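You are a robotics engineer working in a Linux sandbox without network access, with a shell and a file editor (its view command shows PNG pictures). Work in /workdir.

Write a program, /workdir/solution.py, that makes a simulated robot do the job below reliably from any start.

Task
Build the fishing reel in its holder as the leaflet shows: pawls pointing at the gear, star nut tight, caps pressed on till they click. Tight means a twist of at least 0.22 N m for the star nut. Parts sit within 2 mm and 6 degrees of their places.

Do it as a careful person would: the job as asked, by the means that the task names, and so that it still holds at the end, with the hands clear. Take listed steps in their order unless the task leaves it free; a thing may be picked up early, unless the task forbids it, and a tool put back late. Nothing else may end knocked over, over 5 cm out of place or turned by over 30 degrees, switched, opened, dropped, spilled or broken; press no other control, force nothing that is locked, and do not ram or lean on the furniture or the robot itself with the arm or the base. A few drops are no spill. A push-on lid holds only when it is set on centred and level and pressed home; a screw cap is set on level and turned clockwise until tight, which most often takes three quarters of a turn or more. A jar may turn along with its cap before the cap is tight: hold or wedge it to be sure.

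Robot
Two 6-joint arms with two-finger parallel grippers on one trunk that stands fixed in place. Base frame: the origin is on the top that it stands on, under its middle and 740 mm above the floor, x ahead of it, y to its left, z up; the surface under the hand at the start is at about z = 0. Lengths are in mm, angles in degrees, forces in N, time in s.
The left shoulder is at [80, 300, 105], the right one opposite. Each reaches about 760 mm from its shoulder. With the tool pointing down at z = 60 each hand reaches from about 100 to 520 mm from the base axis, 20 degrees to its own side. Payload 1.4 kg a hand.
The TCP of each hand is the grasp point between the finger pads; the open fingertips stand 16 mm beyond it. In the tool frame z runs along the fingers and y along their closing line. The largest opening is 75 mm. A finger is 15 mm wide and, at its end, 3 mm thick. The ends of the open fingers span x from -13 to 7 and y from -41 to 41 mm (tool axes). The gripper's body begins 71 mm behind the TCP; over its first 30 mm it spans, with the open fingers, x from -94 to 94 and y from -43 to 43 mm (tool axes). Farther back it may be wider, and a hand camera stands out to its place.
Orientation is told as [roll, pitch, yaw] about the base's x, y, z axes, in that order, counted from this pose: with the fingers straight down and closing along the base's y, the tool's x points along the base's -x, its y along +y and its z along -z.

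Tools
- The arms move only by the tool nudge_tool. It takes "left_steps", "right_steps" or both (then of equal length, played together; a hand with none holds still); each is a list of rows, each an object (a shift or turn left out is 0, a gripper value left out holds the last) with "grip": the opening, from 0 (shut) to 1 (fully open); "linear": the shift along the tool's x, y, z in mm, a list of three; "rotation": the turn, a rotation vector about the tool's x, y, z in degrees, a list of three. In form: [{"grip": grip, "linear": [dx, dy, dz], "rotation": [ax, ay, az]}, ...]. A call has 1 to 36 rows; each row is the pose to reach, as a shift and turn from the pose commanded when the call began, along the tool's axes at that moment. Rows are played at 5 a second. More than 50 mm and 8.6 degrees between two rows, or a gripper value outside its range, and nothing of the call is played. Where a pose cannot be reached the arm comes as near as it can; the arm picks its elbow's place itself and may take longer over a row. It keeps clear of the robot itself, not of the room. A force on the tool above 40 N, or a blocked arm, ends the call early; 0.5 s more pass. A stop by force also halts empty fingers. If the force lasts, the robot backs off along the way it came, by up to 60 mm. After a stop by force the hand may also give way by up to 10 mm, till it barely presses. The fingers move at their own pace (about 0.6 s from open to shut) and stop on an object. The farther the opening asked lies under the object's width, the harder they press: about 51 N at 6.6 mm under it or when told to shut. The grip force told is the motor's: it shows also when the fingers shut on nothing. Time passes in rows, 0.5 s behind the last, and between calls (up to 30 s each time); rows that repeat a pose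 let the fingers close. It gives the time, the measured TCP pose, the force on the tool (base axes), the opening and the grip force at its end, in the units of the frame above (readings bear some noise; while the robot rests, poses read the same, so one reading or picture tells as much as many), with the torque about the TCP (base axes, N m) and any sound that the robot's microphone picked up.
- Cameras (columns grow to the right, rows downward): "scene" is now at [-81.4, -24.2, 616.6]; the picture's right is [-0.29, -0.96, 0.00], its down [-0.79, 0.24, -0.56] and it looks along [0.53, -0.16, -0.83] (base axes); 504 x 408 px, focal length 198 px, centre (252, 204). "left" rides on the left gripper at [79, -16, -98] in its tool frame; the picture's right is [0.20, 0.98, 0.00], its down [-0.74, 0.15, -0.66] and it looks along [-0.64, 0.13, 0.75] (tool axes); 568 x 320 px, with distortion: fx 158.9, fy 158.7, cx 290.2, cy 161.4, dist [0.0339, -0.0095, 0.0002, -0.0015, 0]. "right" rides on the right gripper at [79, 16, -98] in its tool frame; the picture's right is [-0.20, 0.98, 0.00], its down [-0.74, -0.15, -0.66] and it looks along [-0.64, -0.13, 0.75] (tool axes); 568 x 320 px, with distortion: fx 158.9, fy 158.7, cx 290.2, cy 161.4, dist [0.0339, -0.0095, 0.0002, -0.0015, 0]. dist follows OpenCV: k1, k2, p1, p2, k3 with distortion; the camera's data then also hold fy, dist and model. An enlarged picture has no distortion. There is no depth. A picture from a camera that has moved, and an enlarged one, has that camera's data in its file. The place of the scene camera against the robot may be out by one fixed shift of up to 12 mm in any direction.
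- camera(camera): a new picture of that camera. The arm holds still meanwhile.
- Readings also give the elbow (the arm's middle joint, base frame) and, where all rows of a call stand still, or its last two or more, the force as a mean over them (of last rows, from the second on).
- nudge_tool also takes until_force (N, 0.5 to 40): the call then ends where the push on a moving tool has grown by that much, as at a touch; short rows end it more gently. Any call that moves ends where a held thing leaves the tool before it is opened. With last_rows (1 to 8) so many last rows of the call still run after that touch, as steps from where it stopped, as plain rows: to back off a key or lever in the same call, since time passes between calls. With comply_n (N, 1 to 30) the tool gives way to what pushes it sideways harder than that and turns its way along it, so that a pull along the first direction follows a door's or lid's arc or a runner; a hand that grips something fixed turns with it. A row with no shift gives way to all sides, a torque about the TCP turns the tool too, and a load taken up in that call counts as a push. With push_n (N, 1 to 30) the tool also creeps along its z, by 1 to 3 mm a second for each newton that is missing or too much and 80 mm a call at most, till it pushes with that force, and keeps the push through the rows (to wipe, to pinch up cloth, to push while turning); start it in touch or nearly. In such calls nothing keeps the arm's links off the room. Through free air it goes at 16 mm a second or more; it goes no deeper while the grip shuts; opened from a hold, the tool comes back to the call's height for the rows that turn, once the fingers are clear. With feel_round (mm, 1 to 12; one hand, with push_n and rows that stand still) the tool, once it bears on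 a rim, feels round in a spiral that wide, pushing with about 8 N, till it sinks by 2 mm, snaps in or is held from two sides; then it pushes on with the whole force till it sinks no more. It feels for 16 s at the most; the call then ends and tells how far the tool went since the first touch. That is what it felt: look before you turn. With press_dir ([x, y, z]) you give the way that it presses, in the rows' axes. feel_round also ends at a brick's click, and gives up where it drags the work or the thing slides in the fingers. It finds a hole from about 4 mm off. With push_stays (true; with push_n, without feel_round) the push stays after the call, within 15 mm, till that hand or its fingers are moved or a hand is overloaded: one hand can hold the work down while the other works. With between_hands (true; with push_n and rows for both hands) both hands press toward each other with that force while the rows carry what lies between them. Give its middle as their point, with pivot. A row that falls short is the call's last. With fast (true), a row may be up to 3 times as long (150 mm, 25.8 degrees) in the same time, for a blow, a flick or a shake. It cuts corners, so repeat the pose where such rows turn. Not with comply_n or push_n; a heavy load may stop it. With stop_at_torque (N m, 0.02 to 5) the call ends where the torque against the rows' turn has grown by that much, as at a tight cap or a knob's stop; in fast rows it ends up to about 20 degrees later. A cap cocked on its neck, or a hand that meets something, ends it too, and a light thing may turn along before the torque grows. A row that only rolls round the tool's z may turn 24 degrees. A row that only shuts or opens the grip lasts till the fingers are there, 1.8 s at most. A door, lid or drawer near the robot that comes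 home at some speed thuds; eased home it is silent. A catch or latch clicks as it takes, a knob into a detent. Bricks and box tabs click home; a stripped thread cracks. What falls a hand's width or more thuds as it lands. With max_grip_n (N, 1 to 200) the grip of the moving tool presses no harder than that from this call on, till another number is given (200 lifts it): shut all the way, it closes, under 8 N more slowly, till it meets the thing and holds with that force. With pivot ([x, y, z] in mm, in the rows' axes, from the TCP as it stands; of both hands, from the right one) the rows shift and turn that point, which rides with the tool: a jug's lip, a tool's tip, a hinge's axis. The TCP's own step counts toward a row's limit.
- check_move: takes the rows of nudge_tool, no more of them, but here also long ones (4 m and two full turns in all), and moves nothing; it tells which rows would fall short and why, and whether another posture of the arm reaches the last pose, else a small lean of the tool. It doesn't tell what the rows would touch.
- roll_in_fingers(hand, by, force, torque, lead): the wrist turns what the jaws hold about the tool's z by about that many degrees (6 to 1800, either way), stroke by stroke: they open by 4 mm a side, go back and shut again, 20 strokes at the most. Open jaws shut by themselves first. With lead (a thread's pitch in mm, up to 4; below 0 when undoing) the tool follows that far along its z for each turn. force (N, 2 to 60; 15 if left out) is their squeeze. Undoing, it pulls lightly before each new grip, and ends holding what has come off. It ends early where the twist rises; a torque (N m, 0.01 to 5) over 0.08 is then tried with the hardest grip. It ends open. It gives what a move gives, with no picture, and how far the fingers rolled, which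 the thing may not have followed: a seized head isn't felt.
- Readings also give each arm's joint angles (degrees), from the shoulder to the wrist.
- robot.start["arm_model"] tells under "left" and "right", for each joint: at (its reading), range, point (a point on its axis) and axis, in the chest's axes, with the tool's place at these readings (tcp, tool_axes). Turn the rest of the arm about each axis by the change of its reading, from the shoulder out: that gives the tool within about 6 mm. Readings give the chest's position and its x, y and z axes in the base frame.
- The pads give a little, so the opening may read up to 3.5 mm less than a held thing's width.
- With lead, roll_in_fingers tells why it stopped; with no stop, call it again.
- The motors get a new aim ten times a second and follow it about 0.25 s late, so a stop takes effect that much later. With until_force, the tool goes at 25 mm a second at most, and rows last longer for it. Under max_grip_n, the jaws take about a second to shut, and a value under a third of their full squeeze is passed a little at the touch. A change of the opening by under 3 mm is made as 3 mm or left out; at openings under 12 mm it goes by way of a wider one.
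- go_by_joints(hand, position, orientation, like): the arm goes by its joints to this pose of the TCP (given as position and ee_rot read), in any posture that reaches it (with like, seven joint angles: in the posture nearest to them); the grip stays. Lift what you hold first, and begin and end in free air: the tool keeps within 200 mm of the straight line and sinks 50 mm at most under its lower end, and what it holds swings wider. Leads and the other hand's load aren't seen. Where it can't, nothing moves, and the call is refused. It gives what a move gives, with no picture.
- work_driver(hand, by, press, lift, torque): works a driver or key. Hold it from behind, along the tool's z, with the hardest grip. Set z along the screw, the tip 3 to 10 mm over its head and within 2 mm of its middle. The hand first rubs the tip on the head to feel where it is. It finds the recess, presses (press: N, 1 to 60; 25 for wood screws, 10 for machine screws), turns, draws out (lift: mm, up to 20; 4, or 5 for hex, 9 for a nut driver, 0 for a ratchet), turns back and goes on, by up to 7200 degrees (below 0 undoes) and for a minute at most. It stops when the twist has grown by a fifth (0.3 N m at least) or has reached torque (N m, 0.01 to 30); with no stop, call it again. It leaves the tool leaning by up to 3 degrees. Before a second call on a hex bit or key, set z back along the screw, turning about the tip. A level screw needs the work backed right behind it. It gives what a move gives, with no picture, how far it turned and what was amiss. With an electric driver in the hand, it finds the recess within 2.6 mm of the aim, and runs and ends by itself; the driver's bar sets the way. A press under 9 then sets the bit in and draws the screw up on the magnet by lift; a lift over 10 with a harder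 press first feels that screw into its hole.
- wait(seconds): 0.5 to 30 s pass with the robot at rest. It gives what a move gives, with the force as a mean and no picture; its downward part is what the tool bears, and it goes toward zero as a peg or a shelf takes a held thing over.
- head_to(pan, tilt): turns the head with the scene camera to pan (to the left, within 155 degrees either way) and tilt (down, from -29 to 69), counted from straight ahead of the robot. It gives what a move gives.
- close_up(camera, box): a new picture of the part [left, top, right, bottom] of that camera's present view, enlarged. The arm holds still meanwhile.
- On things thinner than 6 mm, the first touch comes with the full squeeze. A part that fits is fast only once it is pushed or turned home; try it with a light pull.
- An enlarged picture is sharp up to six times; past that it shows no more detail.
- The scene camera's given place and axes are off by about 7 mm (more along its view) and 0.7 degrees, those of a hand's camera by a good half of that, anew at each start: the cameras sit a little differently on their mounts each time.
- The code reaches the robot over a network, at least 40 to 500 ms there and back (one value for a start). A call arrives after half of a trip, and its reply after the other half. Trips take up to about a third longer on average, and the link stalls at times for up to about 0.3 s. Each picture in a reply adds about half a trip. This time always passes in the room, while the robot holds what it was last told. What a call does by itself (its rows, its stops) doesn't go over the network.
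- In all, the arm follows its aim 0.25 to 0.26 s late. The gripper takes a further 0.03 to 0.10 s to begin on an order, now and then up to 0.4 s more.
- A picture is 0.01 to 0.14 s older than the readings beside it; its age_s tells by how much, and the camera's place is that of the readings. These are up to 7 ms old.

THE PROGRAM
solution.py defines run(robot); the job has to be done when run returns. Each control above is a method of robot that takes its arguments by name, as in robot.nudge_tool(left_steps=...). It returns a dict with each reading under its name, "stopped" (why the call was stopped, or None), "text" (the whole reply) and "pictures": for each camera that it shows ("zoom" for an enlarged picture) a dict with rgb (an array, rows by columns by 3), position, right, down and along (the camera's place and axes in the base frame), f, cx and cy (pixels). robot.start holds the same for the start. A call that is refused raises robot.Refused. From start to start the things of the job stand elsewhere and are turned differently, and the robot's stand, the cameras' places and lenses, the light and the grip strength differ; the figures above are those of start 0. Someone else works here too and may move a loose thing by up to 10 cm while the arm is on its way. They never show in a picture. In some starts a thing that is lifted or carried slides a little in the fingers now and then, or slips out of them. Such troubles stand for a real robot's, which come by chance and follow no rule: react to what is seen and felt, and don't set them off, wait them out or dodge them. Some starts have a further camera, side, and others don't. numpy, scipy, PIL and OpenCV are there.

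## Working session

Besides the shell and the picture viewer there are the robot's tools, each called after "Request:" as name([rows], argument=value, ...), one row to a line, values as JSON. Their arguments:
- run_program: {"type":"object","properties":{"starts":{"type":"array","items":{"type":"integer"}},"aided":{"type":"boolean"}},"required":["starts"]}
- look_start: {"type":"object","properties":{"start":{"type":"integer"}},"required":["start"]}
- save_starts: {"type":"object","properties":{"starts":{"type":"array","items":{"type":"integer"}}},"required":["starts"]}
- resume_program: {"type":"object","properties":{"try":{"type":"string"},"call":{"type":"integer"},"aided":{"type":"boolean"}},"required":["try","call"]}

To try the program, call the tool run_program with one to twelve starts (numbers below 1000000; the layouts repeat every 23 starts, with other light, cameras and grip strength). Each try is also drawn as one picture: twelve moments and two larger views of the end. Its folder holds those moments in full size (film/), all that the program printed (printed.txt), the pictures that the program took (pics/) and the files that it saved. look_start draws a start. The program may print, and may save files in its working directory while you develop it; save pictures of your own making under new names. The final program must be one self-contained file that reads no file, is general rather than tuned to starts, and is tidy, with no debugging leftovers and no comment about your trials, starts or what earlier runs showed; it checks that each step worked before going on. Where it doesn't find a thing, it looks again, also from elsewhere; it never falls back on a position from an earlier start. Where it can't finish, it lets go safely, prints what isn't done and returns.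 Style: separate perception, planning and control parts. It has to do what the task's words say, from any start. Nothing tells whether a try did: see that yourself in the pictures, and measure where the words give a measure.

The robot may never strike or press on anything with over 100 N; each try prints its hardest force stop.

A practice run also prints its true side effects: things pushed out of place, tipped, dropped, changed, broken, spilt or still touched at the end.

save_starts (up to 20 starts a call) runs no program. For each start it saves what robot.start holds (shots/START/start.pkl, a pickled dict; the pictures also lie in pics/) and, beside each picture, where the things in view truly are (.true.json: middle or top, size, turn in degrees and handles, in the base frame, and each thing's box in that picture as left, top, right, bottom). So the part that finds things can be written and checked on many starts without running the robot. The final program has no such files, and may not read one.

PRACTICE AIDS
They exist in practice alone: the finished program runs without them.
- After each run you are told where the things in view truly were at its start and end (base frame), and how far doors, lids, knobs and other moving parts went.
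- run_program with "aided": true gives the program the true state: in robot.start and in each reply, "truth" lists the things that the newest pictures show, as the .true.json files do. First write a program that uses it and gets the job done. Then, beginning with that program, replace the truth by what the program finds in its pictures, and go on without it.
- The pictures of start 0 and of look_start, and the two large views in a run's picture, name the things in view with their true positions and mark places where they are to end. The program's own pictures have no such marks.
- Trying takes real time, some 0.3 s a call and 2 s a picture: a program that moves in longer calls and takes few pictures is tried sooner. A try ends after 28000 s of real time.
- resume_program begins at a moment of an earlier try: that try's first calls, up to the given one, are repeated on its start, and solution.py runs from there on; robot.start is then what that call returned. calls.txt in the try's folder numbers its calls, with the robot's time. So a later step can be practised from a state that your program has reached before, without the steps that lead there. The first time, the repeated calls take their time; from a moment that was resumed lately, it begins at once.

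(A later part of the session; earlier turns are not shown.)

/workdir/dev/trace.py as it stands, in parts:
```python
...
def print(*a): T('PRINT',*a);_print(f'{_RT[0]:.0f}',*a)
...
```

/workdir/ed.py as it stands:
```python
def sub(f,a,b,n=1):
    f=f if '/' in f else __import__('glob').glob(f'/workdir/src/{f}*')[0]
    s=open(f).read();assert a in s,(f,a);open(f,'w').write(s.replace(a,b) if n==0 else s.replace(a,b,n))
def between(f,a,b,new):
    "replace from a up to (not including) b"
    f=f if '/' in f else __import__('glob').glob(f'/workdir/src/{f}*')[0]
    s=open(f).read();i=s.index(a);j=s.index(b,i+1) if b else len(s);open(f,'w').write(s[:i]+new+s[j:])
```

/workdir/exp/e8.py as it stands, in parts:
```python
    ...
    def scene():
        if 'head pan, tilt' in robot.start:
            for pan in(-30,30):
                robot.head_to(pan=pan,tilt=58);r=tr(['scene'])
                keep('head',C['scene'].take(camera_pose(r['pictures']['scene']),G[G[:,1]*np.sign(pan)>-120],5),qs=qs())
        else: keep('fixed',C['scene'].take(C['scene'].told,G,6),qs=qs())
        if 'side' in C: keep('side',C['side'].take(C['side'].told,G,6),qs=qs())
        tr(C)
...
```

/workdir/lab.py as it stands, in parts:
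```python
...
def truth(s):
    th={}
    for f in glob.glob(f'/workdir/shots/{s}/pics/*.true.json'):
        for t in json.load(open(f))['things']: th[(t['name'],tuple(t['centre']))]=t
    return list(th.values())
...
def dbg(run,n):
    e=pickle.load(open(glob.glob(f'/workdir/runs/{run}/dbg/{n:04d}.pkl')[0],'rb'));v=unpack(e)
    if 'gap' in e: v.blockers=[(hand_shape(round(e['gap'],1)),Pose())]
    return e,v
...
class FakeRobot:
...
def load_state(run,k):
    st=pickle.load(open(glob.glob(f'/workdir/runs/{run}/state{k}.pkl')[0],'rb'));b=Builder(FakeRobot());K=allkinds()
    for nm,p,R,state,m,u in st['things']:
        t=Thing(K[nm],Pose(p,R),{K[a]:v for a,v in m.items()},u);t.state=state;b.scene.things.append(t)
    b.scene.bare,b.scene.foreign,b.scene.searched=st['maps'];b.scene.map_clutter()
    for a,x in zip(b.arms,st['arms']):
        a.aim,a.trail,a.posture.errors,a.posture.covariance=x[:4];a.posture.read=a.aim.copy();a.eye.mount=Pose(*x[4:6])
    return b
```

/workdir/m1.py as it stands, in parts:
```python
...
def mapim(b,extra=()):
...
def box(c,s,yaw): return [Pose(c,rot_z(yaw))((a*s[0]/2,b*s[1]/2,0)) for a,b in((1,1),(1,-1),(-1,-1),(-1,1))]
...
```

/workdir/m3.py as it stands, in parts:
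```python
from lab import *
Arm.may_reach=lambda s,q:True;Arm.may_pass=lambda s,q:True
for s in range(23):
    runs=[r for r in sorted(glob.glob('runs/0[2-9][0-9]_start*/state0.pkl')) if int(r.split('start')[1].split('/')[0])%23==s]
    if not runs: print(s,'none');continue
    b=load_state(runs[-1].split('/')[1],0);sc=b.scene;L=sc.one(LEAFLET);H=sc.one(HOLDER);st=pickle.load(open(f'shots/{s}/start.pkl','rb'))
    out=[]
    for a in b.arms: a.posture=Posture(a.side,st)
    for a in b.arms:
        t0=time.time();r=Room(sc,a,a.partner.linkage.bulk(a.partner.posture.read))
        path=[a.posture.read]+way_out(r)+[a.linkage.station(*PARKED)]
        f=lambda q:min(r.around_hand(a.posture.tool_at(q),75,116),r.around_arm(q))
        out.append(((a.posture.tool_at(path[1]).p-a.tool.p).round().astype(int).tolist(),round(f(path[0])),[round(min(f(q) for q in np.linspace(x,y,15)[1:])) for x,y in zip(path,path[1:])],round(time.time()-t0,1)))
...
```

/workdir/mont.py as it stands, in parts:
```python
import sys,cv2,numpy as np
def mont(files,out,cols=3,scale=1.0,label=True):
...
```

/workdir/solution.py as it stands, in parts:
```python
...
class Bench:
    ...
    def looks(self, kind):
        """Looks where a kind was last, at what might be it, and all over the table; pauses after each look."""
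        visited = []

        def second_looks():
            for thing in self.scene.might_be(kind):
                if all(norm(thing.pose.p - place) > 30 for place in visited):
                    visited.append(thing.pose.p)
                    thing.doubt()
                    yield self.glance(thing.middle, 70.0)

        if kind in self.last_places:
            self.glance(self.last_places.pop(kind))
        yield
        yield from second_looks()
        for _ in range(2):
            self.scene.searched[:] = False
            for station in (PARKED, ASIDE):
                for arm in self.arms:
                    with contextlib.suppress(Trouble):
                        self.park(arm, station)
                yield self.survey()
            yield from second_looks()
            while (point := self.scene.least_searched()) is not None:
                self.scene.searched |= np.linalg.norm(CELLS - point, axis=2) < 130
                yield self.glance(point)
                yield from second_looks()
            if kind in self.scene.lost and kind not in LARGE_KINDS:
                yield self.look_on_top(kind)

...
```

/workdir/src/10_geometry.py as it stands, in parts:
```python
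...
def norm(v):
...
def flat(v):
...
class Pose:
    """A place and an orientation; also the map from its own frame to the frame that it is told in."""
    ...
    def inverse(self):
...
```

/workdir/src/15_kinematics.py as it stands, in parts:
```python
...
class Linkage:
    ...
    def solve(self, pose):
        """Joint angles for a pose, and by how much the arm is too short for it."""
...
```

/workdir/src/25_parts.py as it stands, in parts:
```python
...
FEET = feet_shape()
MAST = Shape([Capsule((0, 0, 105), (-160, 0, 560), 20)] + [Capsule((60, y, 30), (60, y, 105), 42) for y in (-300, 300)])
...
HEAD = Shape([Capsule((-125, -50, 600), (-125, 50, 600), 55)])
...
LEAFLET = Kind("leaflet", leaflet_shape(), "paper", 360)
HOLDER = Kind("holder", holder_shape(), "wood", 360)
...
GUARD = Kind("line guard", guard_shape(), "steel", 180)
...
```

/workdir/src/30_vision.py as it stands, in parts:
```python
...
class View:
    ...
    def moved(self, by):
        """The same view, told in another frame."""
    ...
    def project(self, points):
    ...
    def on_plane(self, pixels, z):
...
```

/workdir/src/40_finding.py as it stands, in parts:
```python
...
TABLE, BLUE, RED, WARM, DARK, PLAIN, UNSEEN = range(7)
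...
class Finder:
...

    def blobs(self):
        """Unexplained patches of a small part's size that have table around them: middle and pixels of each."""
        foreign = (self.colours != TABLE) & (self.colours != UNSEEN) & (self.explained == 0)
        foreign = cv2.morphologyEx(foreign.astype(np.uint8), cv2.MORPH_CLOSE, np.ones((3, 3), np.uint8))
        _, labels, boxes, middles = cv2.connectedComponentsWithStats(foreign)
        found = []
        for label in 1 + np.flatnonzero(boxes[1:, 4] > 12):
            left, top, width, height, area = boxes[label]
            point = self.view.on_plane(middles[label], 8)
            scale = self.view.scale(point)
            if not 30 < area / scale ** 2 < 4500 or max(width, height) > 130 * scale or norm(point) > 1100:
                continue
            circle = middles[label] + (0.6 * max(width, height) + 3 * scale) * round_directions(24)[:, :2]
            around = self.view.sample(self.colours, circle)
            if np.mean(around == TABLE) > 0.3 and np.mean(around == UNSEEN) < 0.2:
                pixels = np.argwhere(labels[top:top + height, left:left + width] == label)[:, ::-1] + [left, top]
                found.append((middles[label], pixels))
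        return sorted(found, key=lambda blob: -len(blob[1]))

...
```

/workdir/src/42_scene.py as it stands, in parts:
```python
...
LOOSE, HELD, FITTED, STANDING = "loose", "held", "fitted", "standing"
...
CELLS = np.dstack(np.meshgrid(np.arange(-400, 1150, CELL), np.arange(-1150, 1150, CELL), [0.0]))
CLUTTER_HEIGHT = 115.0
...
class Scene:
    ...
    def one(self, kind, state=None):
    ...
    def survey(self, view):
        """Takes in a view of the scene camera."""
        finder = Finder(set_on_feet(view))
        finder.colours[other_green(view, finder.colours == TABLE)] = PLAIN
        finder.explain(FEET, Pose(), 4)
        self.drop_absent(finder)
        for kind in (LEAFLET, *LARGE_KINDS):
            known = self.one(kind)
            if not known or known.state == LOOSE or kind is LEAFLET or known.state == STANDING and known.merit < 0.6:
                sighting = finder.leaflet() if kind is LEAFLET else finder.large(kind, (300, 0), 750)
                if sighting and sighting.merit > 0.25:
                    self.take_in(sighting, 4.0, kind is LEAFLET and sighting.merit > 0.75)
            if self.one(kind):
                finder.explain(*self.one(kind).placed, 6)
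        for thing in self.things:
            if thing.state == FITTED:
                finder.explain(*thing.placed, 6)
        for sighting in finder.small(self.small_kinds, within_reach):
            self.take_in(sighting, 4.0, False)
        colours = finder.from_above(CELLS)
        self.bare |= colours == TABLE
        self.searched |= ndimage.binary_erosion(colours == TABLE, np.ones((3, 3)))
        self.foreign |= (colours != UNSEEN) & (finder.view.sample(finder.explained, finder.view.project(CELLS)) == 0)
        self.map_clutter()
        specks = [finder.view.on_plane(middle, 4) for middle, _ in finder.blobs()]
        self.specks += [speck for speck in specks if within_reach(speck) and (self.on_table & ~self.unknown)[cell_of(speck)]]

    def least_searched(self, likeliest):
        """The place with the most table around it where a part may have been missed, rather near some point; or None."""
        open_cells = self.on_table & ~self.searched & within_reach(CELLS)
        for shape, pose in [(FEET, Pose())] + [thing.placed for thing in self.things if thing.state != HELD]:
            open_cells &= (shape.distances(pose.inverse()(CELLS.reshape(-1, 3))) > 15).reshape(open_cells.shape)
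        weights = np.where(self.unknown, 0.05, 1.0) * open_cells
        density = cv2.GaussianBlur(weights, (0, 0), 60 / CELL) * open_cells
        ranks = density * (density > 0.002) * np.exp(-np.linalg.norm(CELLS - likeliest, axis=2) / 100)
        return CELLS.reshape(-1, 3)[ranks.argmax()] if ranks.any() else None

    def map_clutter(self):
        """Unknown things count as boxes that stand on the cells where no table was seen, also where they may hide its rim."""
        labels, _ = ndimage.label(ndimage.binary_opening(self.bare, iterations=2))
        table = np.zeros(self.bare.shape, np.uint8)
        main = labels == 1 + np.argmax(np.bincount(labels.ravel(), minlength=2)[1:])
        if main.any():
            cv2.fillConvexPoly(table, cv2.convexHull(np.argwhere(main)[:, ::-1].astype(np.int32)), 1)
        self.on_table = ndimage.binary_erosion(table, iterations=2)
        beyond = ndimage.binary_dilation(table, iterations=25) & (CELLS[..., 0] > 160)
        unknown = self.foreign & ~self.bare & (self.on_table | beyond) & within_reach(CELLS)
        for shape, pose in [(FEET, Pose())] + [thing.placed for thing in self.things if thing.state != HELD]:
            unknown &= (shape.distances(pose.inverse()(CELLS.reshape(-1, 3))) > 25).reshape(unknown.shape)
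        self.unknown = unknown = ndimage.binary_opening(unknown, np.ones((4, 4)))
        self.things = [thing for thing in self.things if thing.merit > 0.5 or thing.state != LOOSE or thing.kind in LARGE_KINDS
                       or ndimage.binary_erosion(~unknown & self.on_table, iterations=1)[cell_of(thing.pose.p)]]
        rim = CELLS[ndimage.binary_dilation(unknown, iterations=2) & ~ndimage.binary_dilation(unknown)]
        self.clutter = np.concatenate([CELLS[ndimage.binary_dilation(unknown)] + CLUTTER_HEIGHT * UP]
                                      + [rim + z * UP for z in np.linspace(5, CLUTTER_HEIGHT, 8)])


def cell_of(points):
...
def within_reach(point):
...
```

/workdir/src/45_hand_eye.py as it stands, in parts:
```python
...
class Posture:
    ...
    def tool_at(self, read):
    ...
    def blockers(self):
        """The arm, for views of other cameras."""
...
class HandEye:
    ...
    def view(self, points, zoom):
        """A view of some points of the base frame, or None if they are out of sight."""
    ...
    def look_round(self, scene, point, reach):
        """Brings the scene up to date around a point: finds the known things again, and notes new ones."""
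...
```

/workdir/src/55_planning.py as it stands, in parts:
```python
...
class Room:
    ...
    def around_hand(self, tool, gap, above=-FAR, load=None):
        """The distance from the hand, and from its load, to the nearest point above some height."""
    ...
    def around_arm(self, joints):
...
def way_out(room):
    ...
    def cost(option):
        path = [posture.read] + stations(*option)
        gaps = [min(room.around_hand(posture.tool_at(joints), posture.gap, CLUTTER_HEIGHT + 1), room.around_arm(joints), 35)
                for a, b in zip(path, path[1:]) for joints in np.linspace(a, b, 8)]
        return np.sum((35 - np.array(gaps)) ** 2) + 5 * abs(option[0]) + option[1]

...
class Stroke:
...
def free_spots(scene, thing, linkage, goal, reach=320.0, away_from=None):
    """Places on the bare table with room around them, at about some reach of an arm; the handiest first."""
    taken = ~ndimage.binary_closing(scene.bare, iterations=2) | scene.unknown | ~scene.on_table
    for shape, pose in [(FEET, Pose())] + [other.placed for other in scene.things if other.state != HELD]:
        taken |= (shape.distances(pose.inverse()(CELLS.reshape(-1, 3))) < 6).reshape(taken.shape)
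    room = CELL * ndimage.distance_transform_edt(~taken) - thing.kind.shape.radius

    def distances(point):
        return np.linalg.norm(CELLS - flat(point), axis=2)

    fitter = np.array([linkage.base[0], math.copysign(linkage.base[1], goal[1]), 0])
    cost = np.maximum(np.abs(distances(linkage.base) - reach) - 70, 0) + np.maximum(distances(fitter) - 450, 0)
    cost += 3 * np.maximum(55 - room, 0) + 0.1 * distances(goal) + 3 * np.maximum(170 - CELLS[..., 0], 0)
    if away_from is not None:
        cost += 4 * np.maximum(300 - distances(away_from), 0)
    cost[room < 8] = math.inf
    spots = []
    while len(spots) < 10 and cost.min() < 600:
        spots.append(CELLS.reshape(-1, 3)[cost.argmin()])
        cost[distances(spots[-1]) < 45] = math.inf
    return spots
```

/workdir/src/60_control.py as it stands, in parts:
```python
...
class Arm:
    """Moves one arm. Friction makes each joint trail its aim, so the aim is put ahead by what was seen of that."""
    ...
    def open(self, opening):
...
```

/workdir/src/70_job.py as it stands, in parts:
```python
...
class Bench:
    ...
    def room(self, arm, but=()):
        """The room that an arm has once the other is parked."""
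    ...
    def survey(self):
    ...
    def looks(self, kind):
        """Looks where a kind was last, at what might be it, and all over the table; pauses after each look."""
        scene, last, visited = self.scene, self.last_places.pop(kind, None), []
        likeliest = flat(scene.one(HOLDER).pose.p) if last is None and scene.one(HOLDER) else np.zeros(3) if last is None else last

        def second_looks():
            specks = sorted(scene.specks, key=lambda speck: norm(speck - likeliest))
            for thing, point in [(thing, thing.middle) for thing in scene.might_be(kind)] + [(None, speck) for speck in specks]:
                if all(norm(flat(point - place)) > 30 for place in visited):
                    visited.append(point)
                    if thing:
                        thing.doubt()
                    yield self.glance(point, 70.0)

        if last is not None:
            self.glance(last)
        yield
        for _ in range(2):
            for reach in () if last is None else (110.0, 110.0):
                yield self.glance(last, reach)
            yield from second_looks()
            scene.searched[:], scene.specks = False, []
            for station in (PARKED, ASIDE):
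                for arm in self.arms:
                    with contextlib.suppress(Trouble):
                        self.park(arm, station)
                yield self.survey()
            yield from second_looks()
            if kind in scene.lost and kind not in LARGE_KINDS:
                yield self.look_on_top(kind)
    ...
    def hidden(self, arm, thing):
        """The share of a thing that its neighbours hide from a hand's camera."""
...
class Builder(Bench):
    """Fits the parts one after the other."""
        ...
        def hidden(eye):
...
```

```bash
cd /workdir && cat > e2.py <<'E'
from ed import *
sub('55','''        gaps = [min(room.around_hand(posture.tool_at(joints), posture.gap, CLUTTER_HEIGHT + 1), room.around_arm(joints), 35)
''','''        gaps = [min(room.around_hand(posture.tool_at(joints), posture.gap, CLUTTER_HEIGHT + 1), 35)
''')
E
python3 e2.py; python3 m3.py | grep -v "^[0-9]* [^(]*(\[0, 0, 0\], 61[^(]*(\[0, 0, 0\], 61"; cat > m8.py <<'E'
"""re-run the start surveys of runs"""
from m1 import *
Arm.may_reach=lambda s,q:True;Arm.may_pass=lambda s,q:True
ims=[]
for run in sys.argv[1:]:
    s=int(run.split('start')[1]);b=Builder(FakeRobot(s%23));old=load_state(run,0)
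    L=open(f'runs/{run}/trace.txt').read().split('==== FIT')[0].split('\n')
    ns=[int(l.split('#')[1].split()[0]) for l in L if ' survey #' in l]
    o=[]
    for n in ns:
        e,v=dbg(run,n);t0=time.time()
        for a in b.arms: a.posture.read=e['qs'][a.side]
        v.blockers=[(MAST,Pose())]+[x for a in b.arms for x in a.posture.blockers()]+([(HEAD,Pose())] if len(ns)<4 else [])
        b.scene.survey(v);l=b.scene.one(LEAFLET);o.append((l and (l.pose.p[:2].round().tolist(),round(l.pose.yaw),round(l.merit,2)),len(b.scene.specks),round(time.time()-t0)))
    T=truth(s%23);real=[min(norm(flat(p-np.array(t['centre']))) for t in T) for p in b.scene.specks]
    print(run,o,[(p[:2].round().astype(int).tolist(),int(r)) for p,r in zip(b.scene.specks,real)],len(b.scene.things),len(old.scene.things),flush=True)
    ims+=[mapim(old),mapim(b,[box(p,(20,20),0) for p in b.scene.specks])]
mont([cv2.resize(i,None,fx=.62,fy=.62,interpolation=cv2.INTER_AREA) for i in ims],os.environ.get('OUT','v/a.png'),4)
E
ls -d runs/04*/dbg runs/03[89]*/dbg | tr '\n' ' '; (OMP_NUM_THREADS=1 OUT=v/a.png python3 m8.py 041_start92 041_start94 041_start95 041_start97 041_start99 041_start101 > v/o1.txt 2>&1 &  OMP_NUM_THREADS=1 OUT=v/b.png python3 m8.py 041_start103 041_start105 041_start108 041_start122 041_start128 041_start145 > v/o2.txt 2>&1; wait); cat v/o1.txt v/o2.txt
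```

```text
0 [648.  36.] -48 ([-3, 47, 8], 25, [29, 61, 61, 61], 0.1) ([0, 0, 0], 61, [61, 61, 61, 61], 0.0)
2 [ 504. -107.] -137 ([0, 0, 0], 61, [61, 61, 61, 61], 0.0) ([-13, -93, 16], -10, [-7, 27, 24, 61], 0.2)
4 [588. -71.] -132 ([0, 0, 0], 61, [61, 61, 61, 61], 0.0) ([-2, -34, 8], 20, [29, 61, 61, 61], 0.0)
9 [ 556. -114.] -139 ([0, 0, 0], 61, [61, 61, 61, 61], 0.0) ([-97, -23, 30], 12, [16, 61, 61, 61], 0.1)
10 [592. -19.] -132 ([0, 0, 0], 61, [61, 61, 61, 61], 0.0) ([-3, -47, 8], 26, [28, 28, 17, 3], 0.1)
11 [600. -65.] -135 ([0, 0, 0], 61, [61, 61, 61, 61], 0.0) ([-14, -93, 16], -2, [5, 61, 61, 61], 0.1)
12 [561.  -7.] -135 ([0, 0, 0], 61, [61, 61, 61, 61], 0.0) ([-3, -47, 8], 37, [41, 61, 61, 46], 0.1)
14 [623.  68.] -46 ([-106, 67, 45], 0, [7, 61, 61, 61], 0.1) ([0, 0, 0], 61, [61, 61, 61, 61], 0.0)
16 [584. -21.] -135 ([0, 0, 0], 61, [61, 61, 61, 61], 0.0) ([-3, -47, 8], 28, [28, 28, 17, 3], 0.1)
17 [635.  30.] -46 ([-117, -40, 45], 3, [9, 61, 61, 61], 0.1) ([0, 0, 0], 61, [61, 61, 61, 61], 0.1)
18 [649.  37.] -48 ([-3, 47, 8], 22, [27, 61, 61, 61], 0.1) ([0, 0, 0], 61, [61, 61, 61, 61], 0.0)
19 [598.  24.] -140 ([0, 0, 0], 61, [61, 61, 61, 61], 0.0) ([0, 0, 0], 23, [23, 23, 14, -6], 0.1)
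20 [644.  28.] -46 ([0, 0, 0], 38, [38, 40, 61, 61], 0.1) ([0, 0, 0], 61, [61, 61, 61, 61], 0.1)
runs/038_start69/dbg runs/038_start71/dbg runs/038_start74/dbg runs/038_start76/dbg runs/038_start78/dbg runs/038_start83/dbg runs/038_start84/dbg runs/038_start85/dbg runs/038_start86/dbg runs/038_start87/dbg runs/038_start88/dbg runs/038_start89/dbg runs/039_start49/dbg runs/039_start53/dbg runs/039_start59/dbg runs/039_start76/dbg runs/040_start76/dbg runs/041_start101/dbg runs/041_start103/dbg runs/041_start105/dbg runs/041_start108/dbg runs/041_start122/dbg runs/041_start128/dbg runs/041_start145/dbg runs/041_start92/dbg runs/041_start94/dbg runs/041_start95/dbg runs/041_start97/dbg runs/041_start99/dbg 041_start92 [(([648.0, 36.0], -48, 0.92), 0, 11), (([648.0, 36.0], -47, 0.92), 0, 11), (([648.0, 37.0], -47, 0.92), 3, 13), (([647.0, 36.0], -47, 0.92), 3, 10)] [([390, 260], 100), ([432, 265], 118), ([432, 111], 149)] 20 20
041_start94 [(([504.0, -107.0], -137, 0.89), 0, 12), (([504.0, -107.0], -137, 0.89), 0, 9), (([457.0, -85.0], -149, 0.89), 0, 9), (([458.0, -86.0], -149, 0.89), 0, 10)] [] 19 21
041_start95 [(([630.0, -145.0], -89, 0.93), 0, 10), (([630.0, -145.0], -89, 0.93), 0, 8), (([627.0, -148.0], -90, 0.93), 1, 11), (([627.0, -148.0], -90, 0.93), 1, 8)] [([515, 47], 33)] 19 19
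041_start97 [(([672.0, -12.0], -47, 0.94), 1, 14), (([672.0, -13.0], -47, 0.94), 1, 10), (([672.0, -12.0], -47, 0.94), 1, 12), (([672.0, -13.0], -47, 0.94), 1, 10)] [([367, 279], 186)] 20 20
041_start99 [(([601.0, -63.0], -131, 0.9), 0, 11), (([604.0, -64.0], -131, 0.9), 1, 11), (([600.0, -63.0], -131, 0.9), 1, 9), (([605.0, -65.0], -130, 0.9), 2, 12)] [([414, -120], 147), ([496, -258], 278)] 19 20
041_start101 [(([556.0, -114.0], -139, 0.89), 0, 11), (([555.0, -115.0], -139, 0.89), 0, 9), (([554.0, -115.0], -139, 0.89), 0, 8), (([556.0, -114.0], -139, 0.89), 0, 11)] [] 20 20
041_start103 [(([600.0, -64.0], -135, 0.91), 0, 11), (([600.0, -65.0], -134, 0.91), 0, 9), (([598.0, -63.0], -135, 0.91), 0, 8), (([603.0, -62.0], -136, 0.91), 0, 10)] [] 20 20
041_start105 [(([599.0, -91.0], -136, 0.96), 0, 13), (([599.0, -92.0], -136, 0.96), 0, 12)] [] 20 20
041_start108 [(([584.0, -21.0], -135, 0.92), 0, 10), (([586.0, -21.0], -135, 0.92), 1, 11), (([583.0, -21.0], -135, 0.92), 1, 9), (([586.0, -22.0], -135, 0.92), 3, 14)] [([477, -221], 262), ([309, -294], 150), ([400, -57], 108)] 22 22
041_start122 [(([598.0, -64.0], -131, 0.91), 1, 12), (([608.0, -62.0], -132, 0.91), 1, 10), (([598.0, -64.0], -131, 0.91), 2, 9), (([598.0, -64.0], -131, 0.91), 2, 12)] [([446, 265], 26), ([447, 264], 27)] 20 20
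041_start128 [(([608.0, -84.0], -135, 0.89), 2, 11), (([609.0, -84.0], -135, 0.89), 2, 11), (([608.0, -84.0], -135, 0.89), 2, 8), (([609.0, -84.0], -134, 0.89), 2, 11)] [([453, 259], 59), ([439, 270], 58)] 20 21
041_start145 [(([603.0, -64.0], -131, 0.88), 0, 9), (([598.0, -64.0], -131, 0.88), 0, 10), (([603.0, -64.0], -130, 0.88), 0, 8), (([598.0, -64.0], -131, 0.88), 0, 11)] [] 20 20
```

View /workdir/v/a.png

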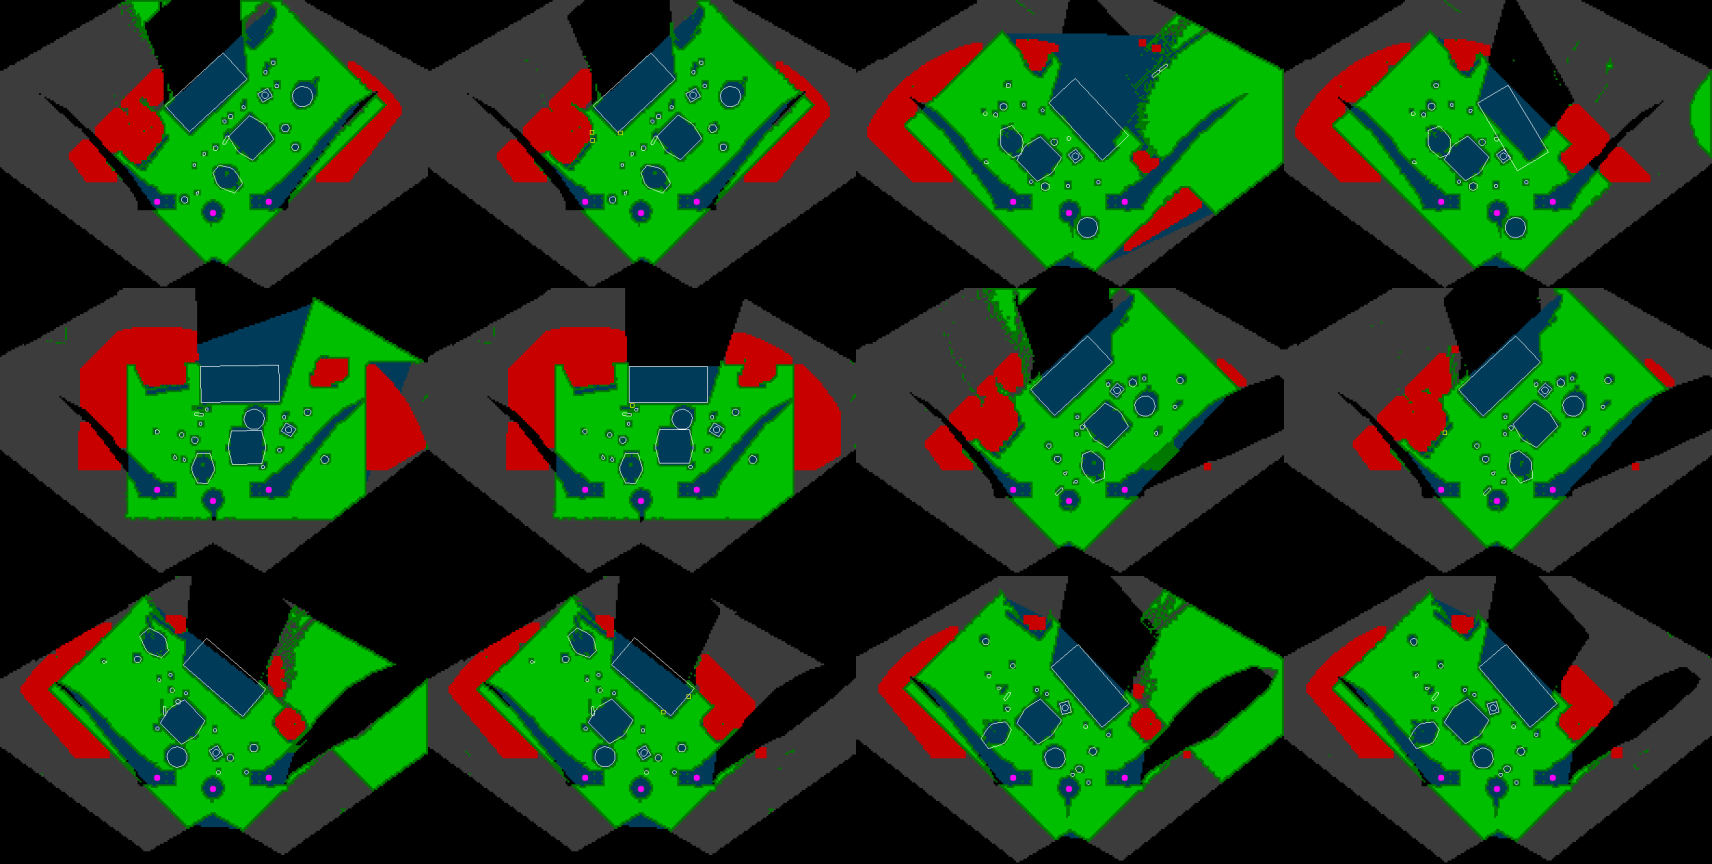

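View /workdir/v/b.png

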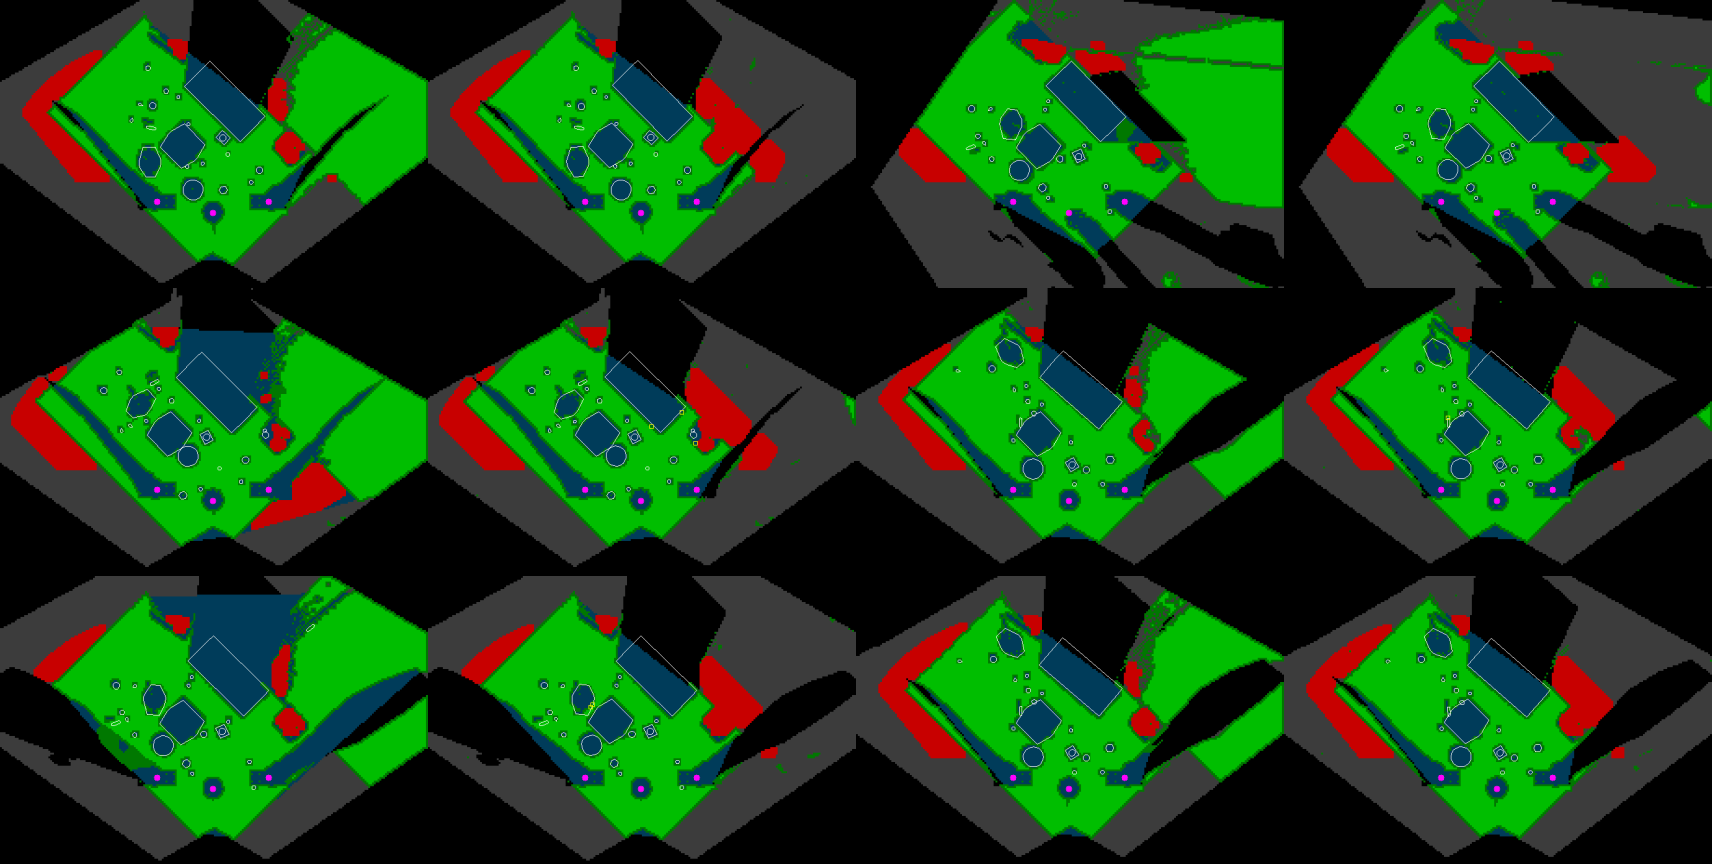

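```bash
cd /workdir && cat > e2.py <<'E'
from ed import *
sub('40','''    def blobs(self):
        """Unexplained patches of a small part's size that have table around them: middle and pixels of each."""''','''    def blobs(self, hidden=0.2):
        """Unexplained patches of a small part's size, with table around them and at most some share of that hidden.

        Returns the middle and the pixels of each.
        """''')
sub('40','np.mean(around == UNSEEN) < 0.2','np.mean(around == UNSEEN) < hidden')
between('42','        specks = [finder.view.on_plane','    def least_searched','''        self.note_specks(finder, 0.2)

    def note_specks(self, finder, hidden):
        """Notes where a view shows something small on the table that wasn't recognised."""
        for speck in (finder.view.on_plane(middle, 4) for middle, _ in finder.blobs(hidden)):
            if within_reach(speck) and (self.on_table & ~self.unknown)[cell_of(speck)] and self.off_things(speck[None])[0] > 6:
                self.specks.append(speck)

    def off_things(self, points):
        """How far some points are from all known things."""
        shapes = [(FEET, Pose())] + [thing.placed for thing in self.things if thing.state != HELD]
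        gaps = [shape.distances(pose.inverse()(points.reshape(-1, 3))) for shape, pose in shapes]
        return np.min(gaps, 0).reshape(points.shape[:-1])

''')
sub('42','''        open_cells = self.on_table & ~self.searched & within_reach(CELLS)
        for shape, pose in [(FEET, Pose())] + [thing.placed for thing in self.things if thing.state != HELD]:
            open_cells &= (shape.distances(pose.inverse()(CELLS.reshape(-1, 3))) > 15).reshape(open_cells.shape)
''','''        open_cells = self.on_table & ~self.searched & within_reach(CELLS) & (self.off_things(CELLS) > 15)
''')
sub('42','''        unknown = self.foreign & ~self.bare & (self.on_table | beyond) & within_reach(CELLS)
        for shape, pose in [(FEET, Pose())] + [thing.placed for thing in self.things if thing.state != HELD]:
            unknown &= (shape.distances(pose.inverse()(CELLS.reshape(-1, 3))) > 25).reshape(unknown.shape)
''','''        unknown = self.foreign & ~self.bare & (self.on_table | beyond) & within_reach(CELLS) & (self.off_things(CELLS) > 25)
''')
sub('55','''    taken = ~ndimage.binary_closing(scene.bare, iterations=2) | scene.unknown | ~scene.on_table
    for shape, pose in [(FEET, Pose())] + [other.placed for other in scene.things if other.state != HELD]:
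        taken |= (shape.distances(pose.inverse()(CELLS.reshape(-1, 3))) < 6).reshape(taken.shape)
''','''    taken = ~ndimage.binary_closing(scene.bare, iterations=2) | scene.unknown | ~scene.on_table | (scene.off_things(CELLS) < 6)
''')
sub('45','''        scene.map_clutter()
        return confirmed''','''        scene.map_clutter()
        scene.note_specks(finder, 0.5)
        return confirmed''')
sub('70','''        scene, last, visited = self.scene, self.last_places.pop(kind, None), []
        likeliest = flat(scene.one(HOLDER).pose.p) if last is None and scene.one(HOLDER) else np.zeros(3) if last is None else last
''','''        scene, last, visited = self.scene, self.last_places.pop(kind, None), []
        likeliest = last if last is not None else flat(scene.one(HOLDER).pose.p) if scene.one(HOLDER) else np.zeros(3)
        scene.specks = []
''')
sub('70','scene.searched[:], scene.specks = False, []','scene.searched[:] = False')
E
python3 e2.py; cat > m9.py <<'E'
from lab import *
run='041_start99';b=load_state(run,16);sc=b.scene;sc.lost.add(GUARD);sc.things=[t for t in sc.things if t.kind is not GUARD]
L=open(f'runs/{run}/trace.txt').read().split('==== FIT 16')[1].split('\n')
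ns=[int(l.split('#')[1].split()[0]) for l in L if ' round #' in l][:8]
print([l for l in L if 'TRUTH line' in l][:5]);ims=[]
for n in ns:
    e,v=dbg(run,n);a=b.arms[0];T=Pose(*e['tool']);a.posture.errors=np.zeros(9);a.posture.read=a.linkage.solve(T)[0];a.eye.view=lambda *x:v
    w=v.moved(T);p=w.on_plane(np.array(v.size)/2,0);sc.specks=[];t0=time.time()
    r=a.eye.look_round(sc,p,110.);print(n,p.round(),[(t.kind.name,round(t.merit,2)) for t in r],[s[:2].round() for s in sc.specks],round(time.time()-t0))
    im=v.rgb[:,:,::-1].copy();w=v.moved(a.tool)
    for s in sc.specks: cv2.circle(im,tuple(w.project(s).astype(int).tolist()),25,(0,255,255),3)
    ims.append(cv2.resize(im,None,fx=420/im.shape[1],fy=420/im.shape[1],interpolation=cv2.INTER_AREA))
mont(ims,'v/a.png',4)
E
python3 m9.py
```

```text
['4472.3       TRUTH line guard (448.0, 232.0, 10.0) -43.00 tilt 90', '4473.9       TRUTH line guard (450.0, 232.0, 22.0) -43.00 tilt 90', '4475.5       TRUTH line guard (319.0, 376.0, 29.0) -85.00 tilt 90', '4481.0       TRUTH line guard (318.0, 375.0, 16.0) -85.00 tilt 90', '4483.2       TRUTH line guard (319.0, 375.0, 11.0) -86.00 tilt 90']
594 [400. 267.   0.] [('holder', 0.69), ('pawl', np.float64(0.3))] [array([457., 223.])] 2
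596 [383. 256.   0.] [('holder', 0.69), ('tipped line guard 92', np.float64(0.31))] [array([464., 225.])] 3
598 [416. 256.   0.] [('holder', 0.69)] [] 2
603 [ 774. -270.    0.] [] [array([ 385., -121.])] 0
604 [ 446. -714.    0.] [] [] 0
605 [ 362. -962.    0.] [] [array([ 132., -302.]), array([ 238., -351.])] 0
606 [ 198. -763.    0.] [] [] 0
607 [ 553. -919.    0.] [] [] 0
```

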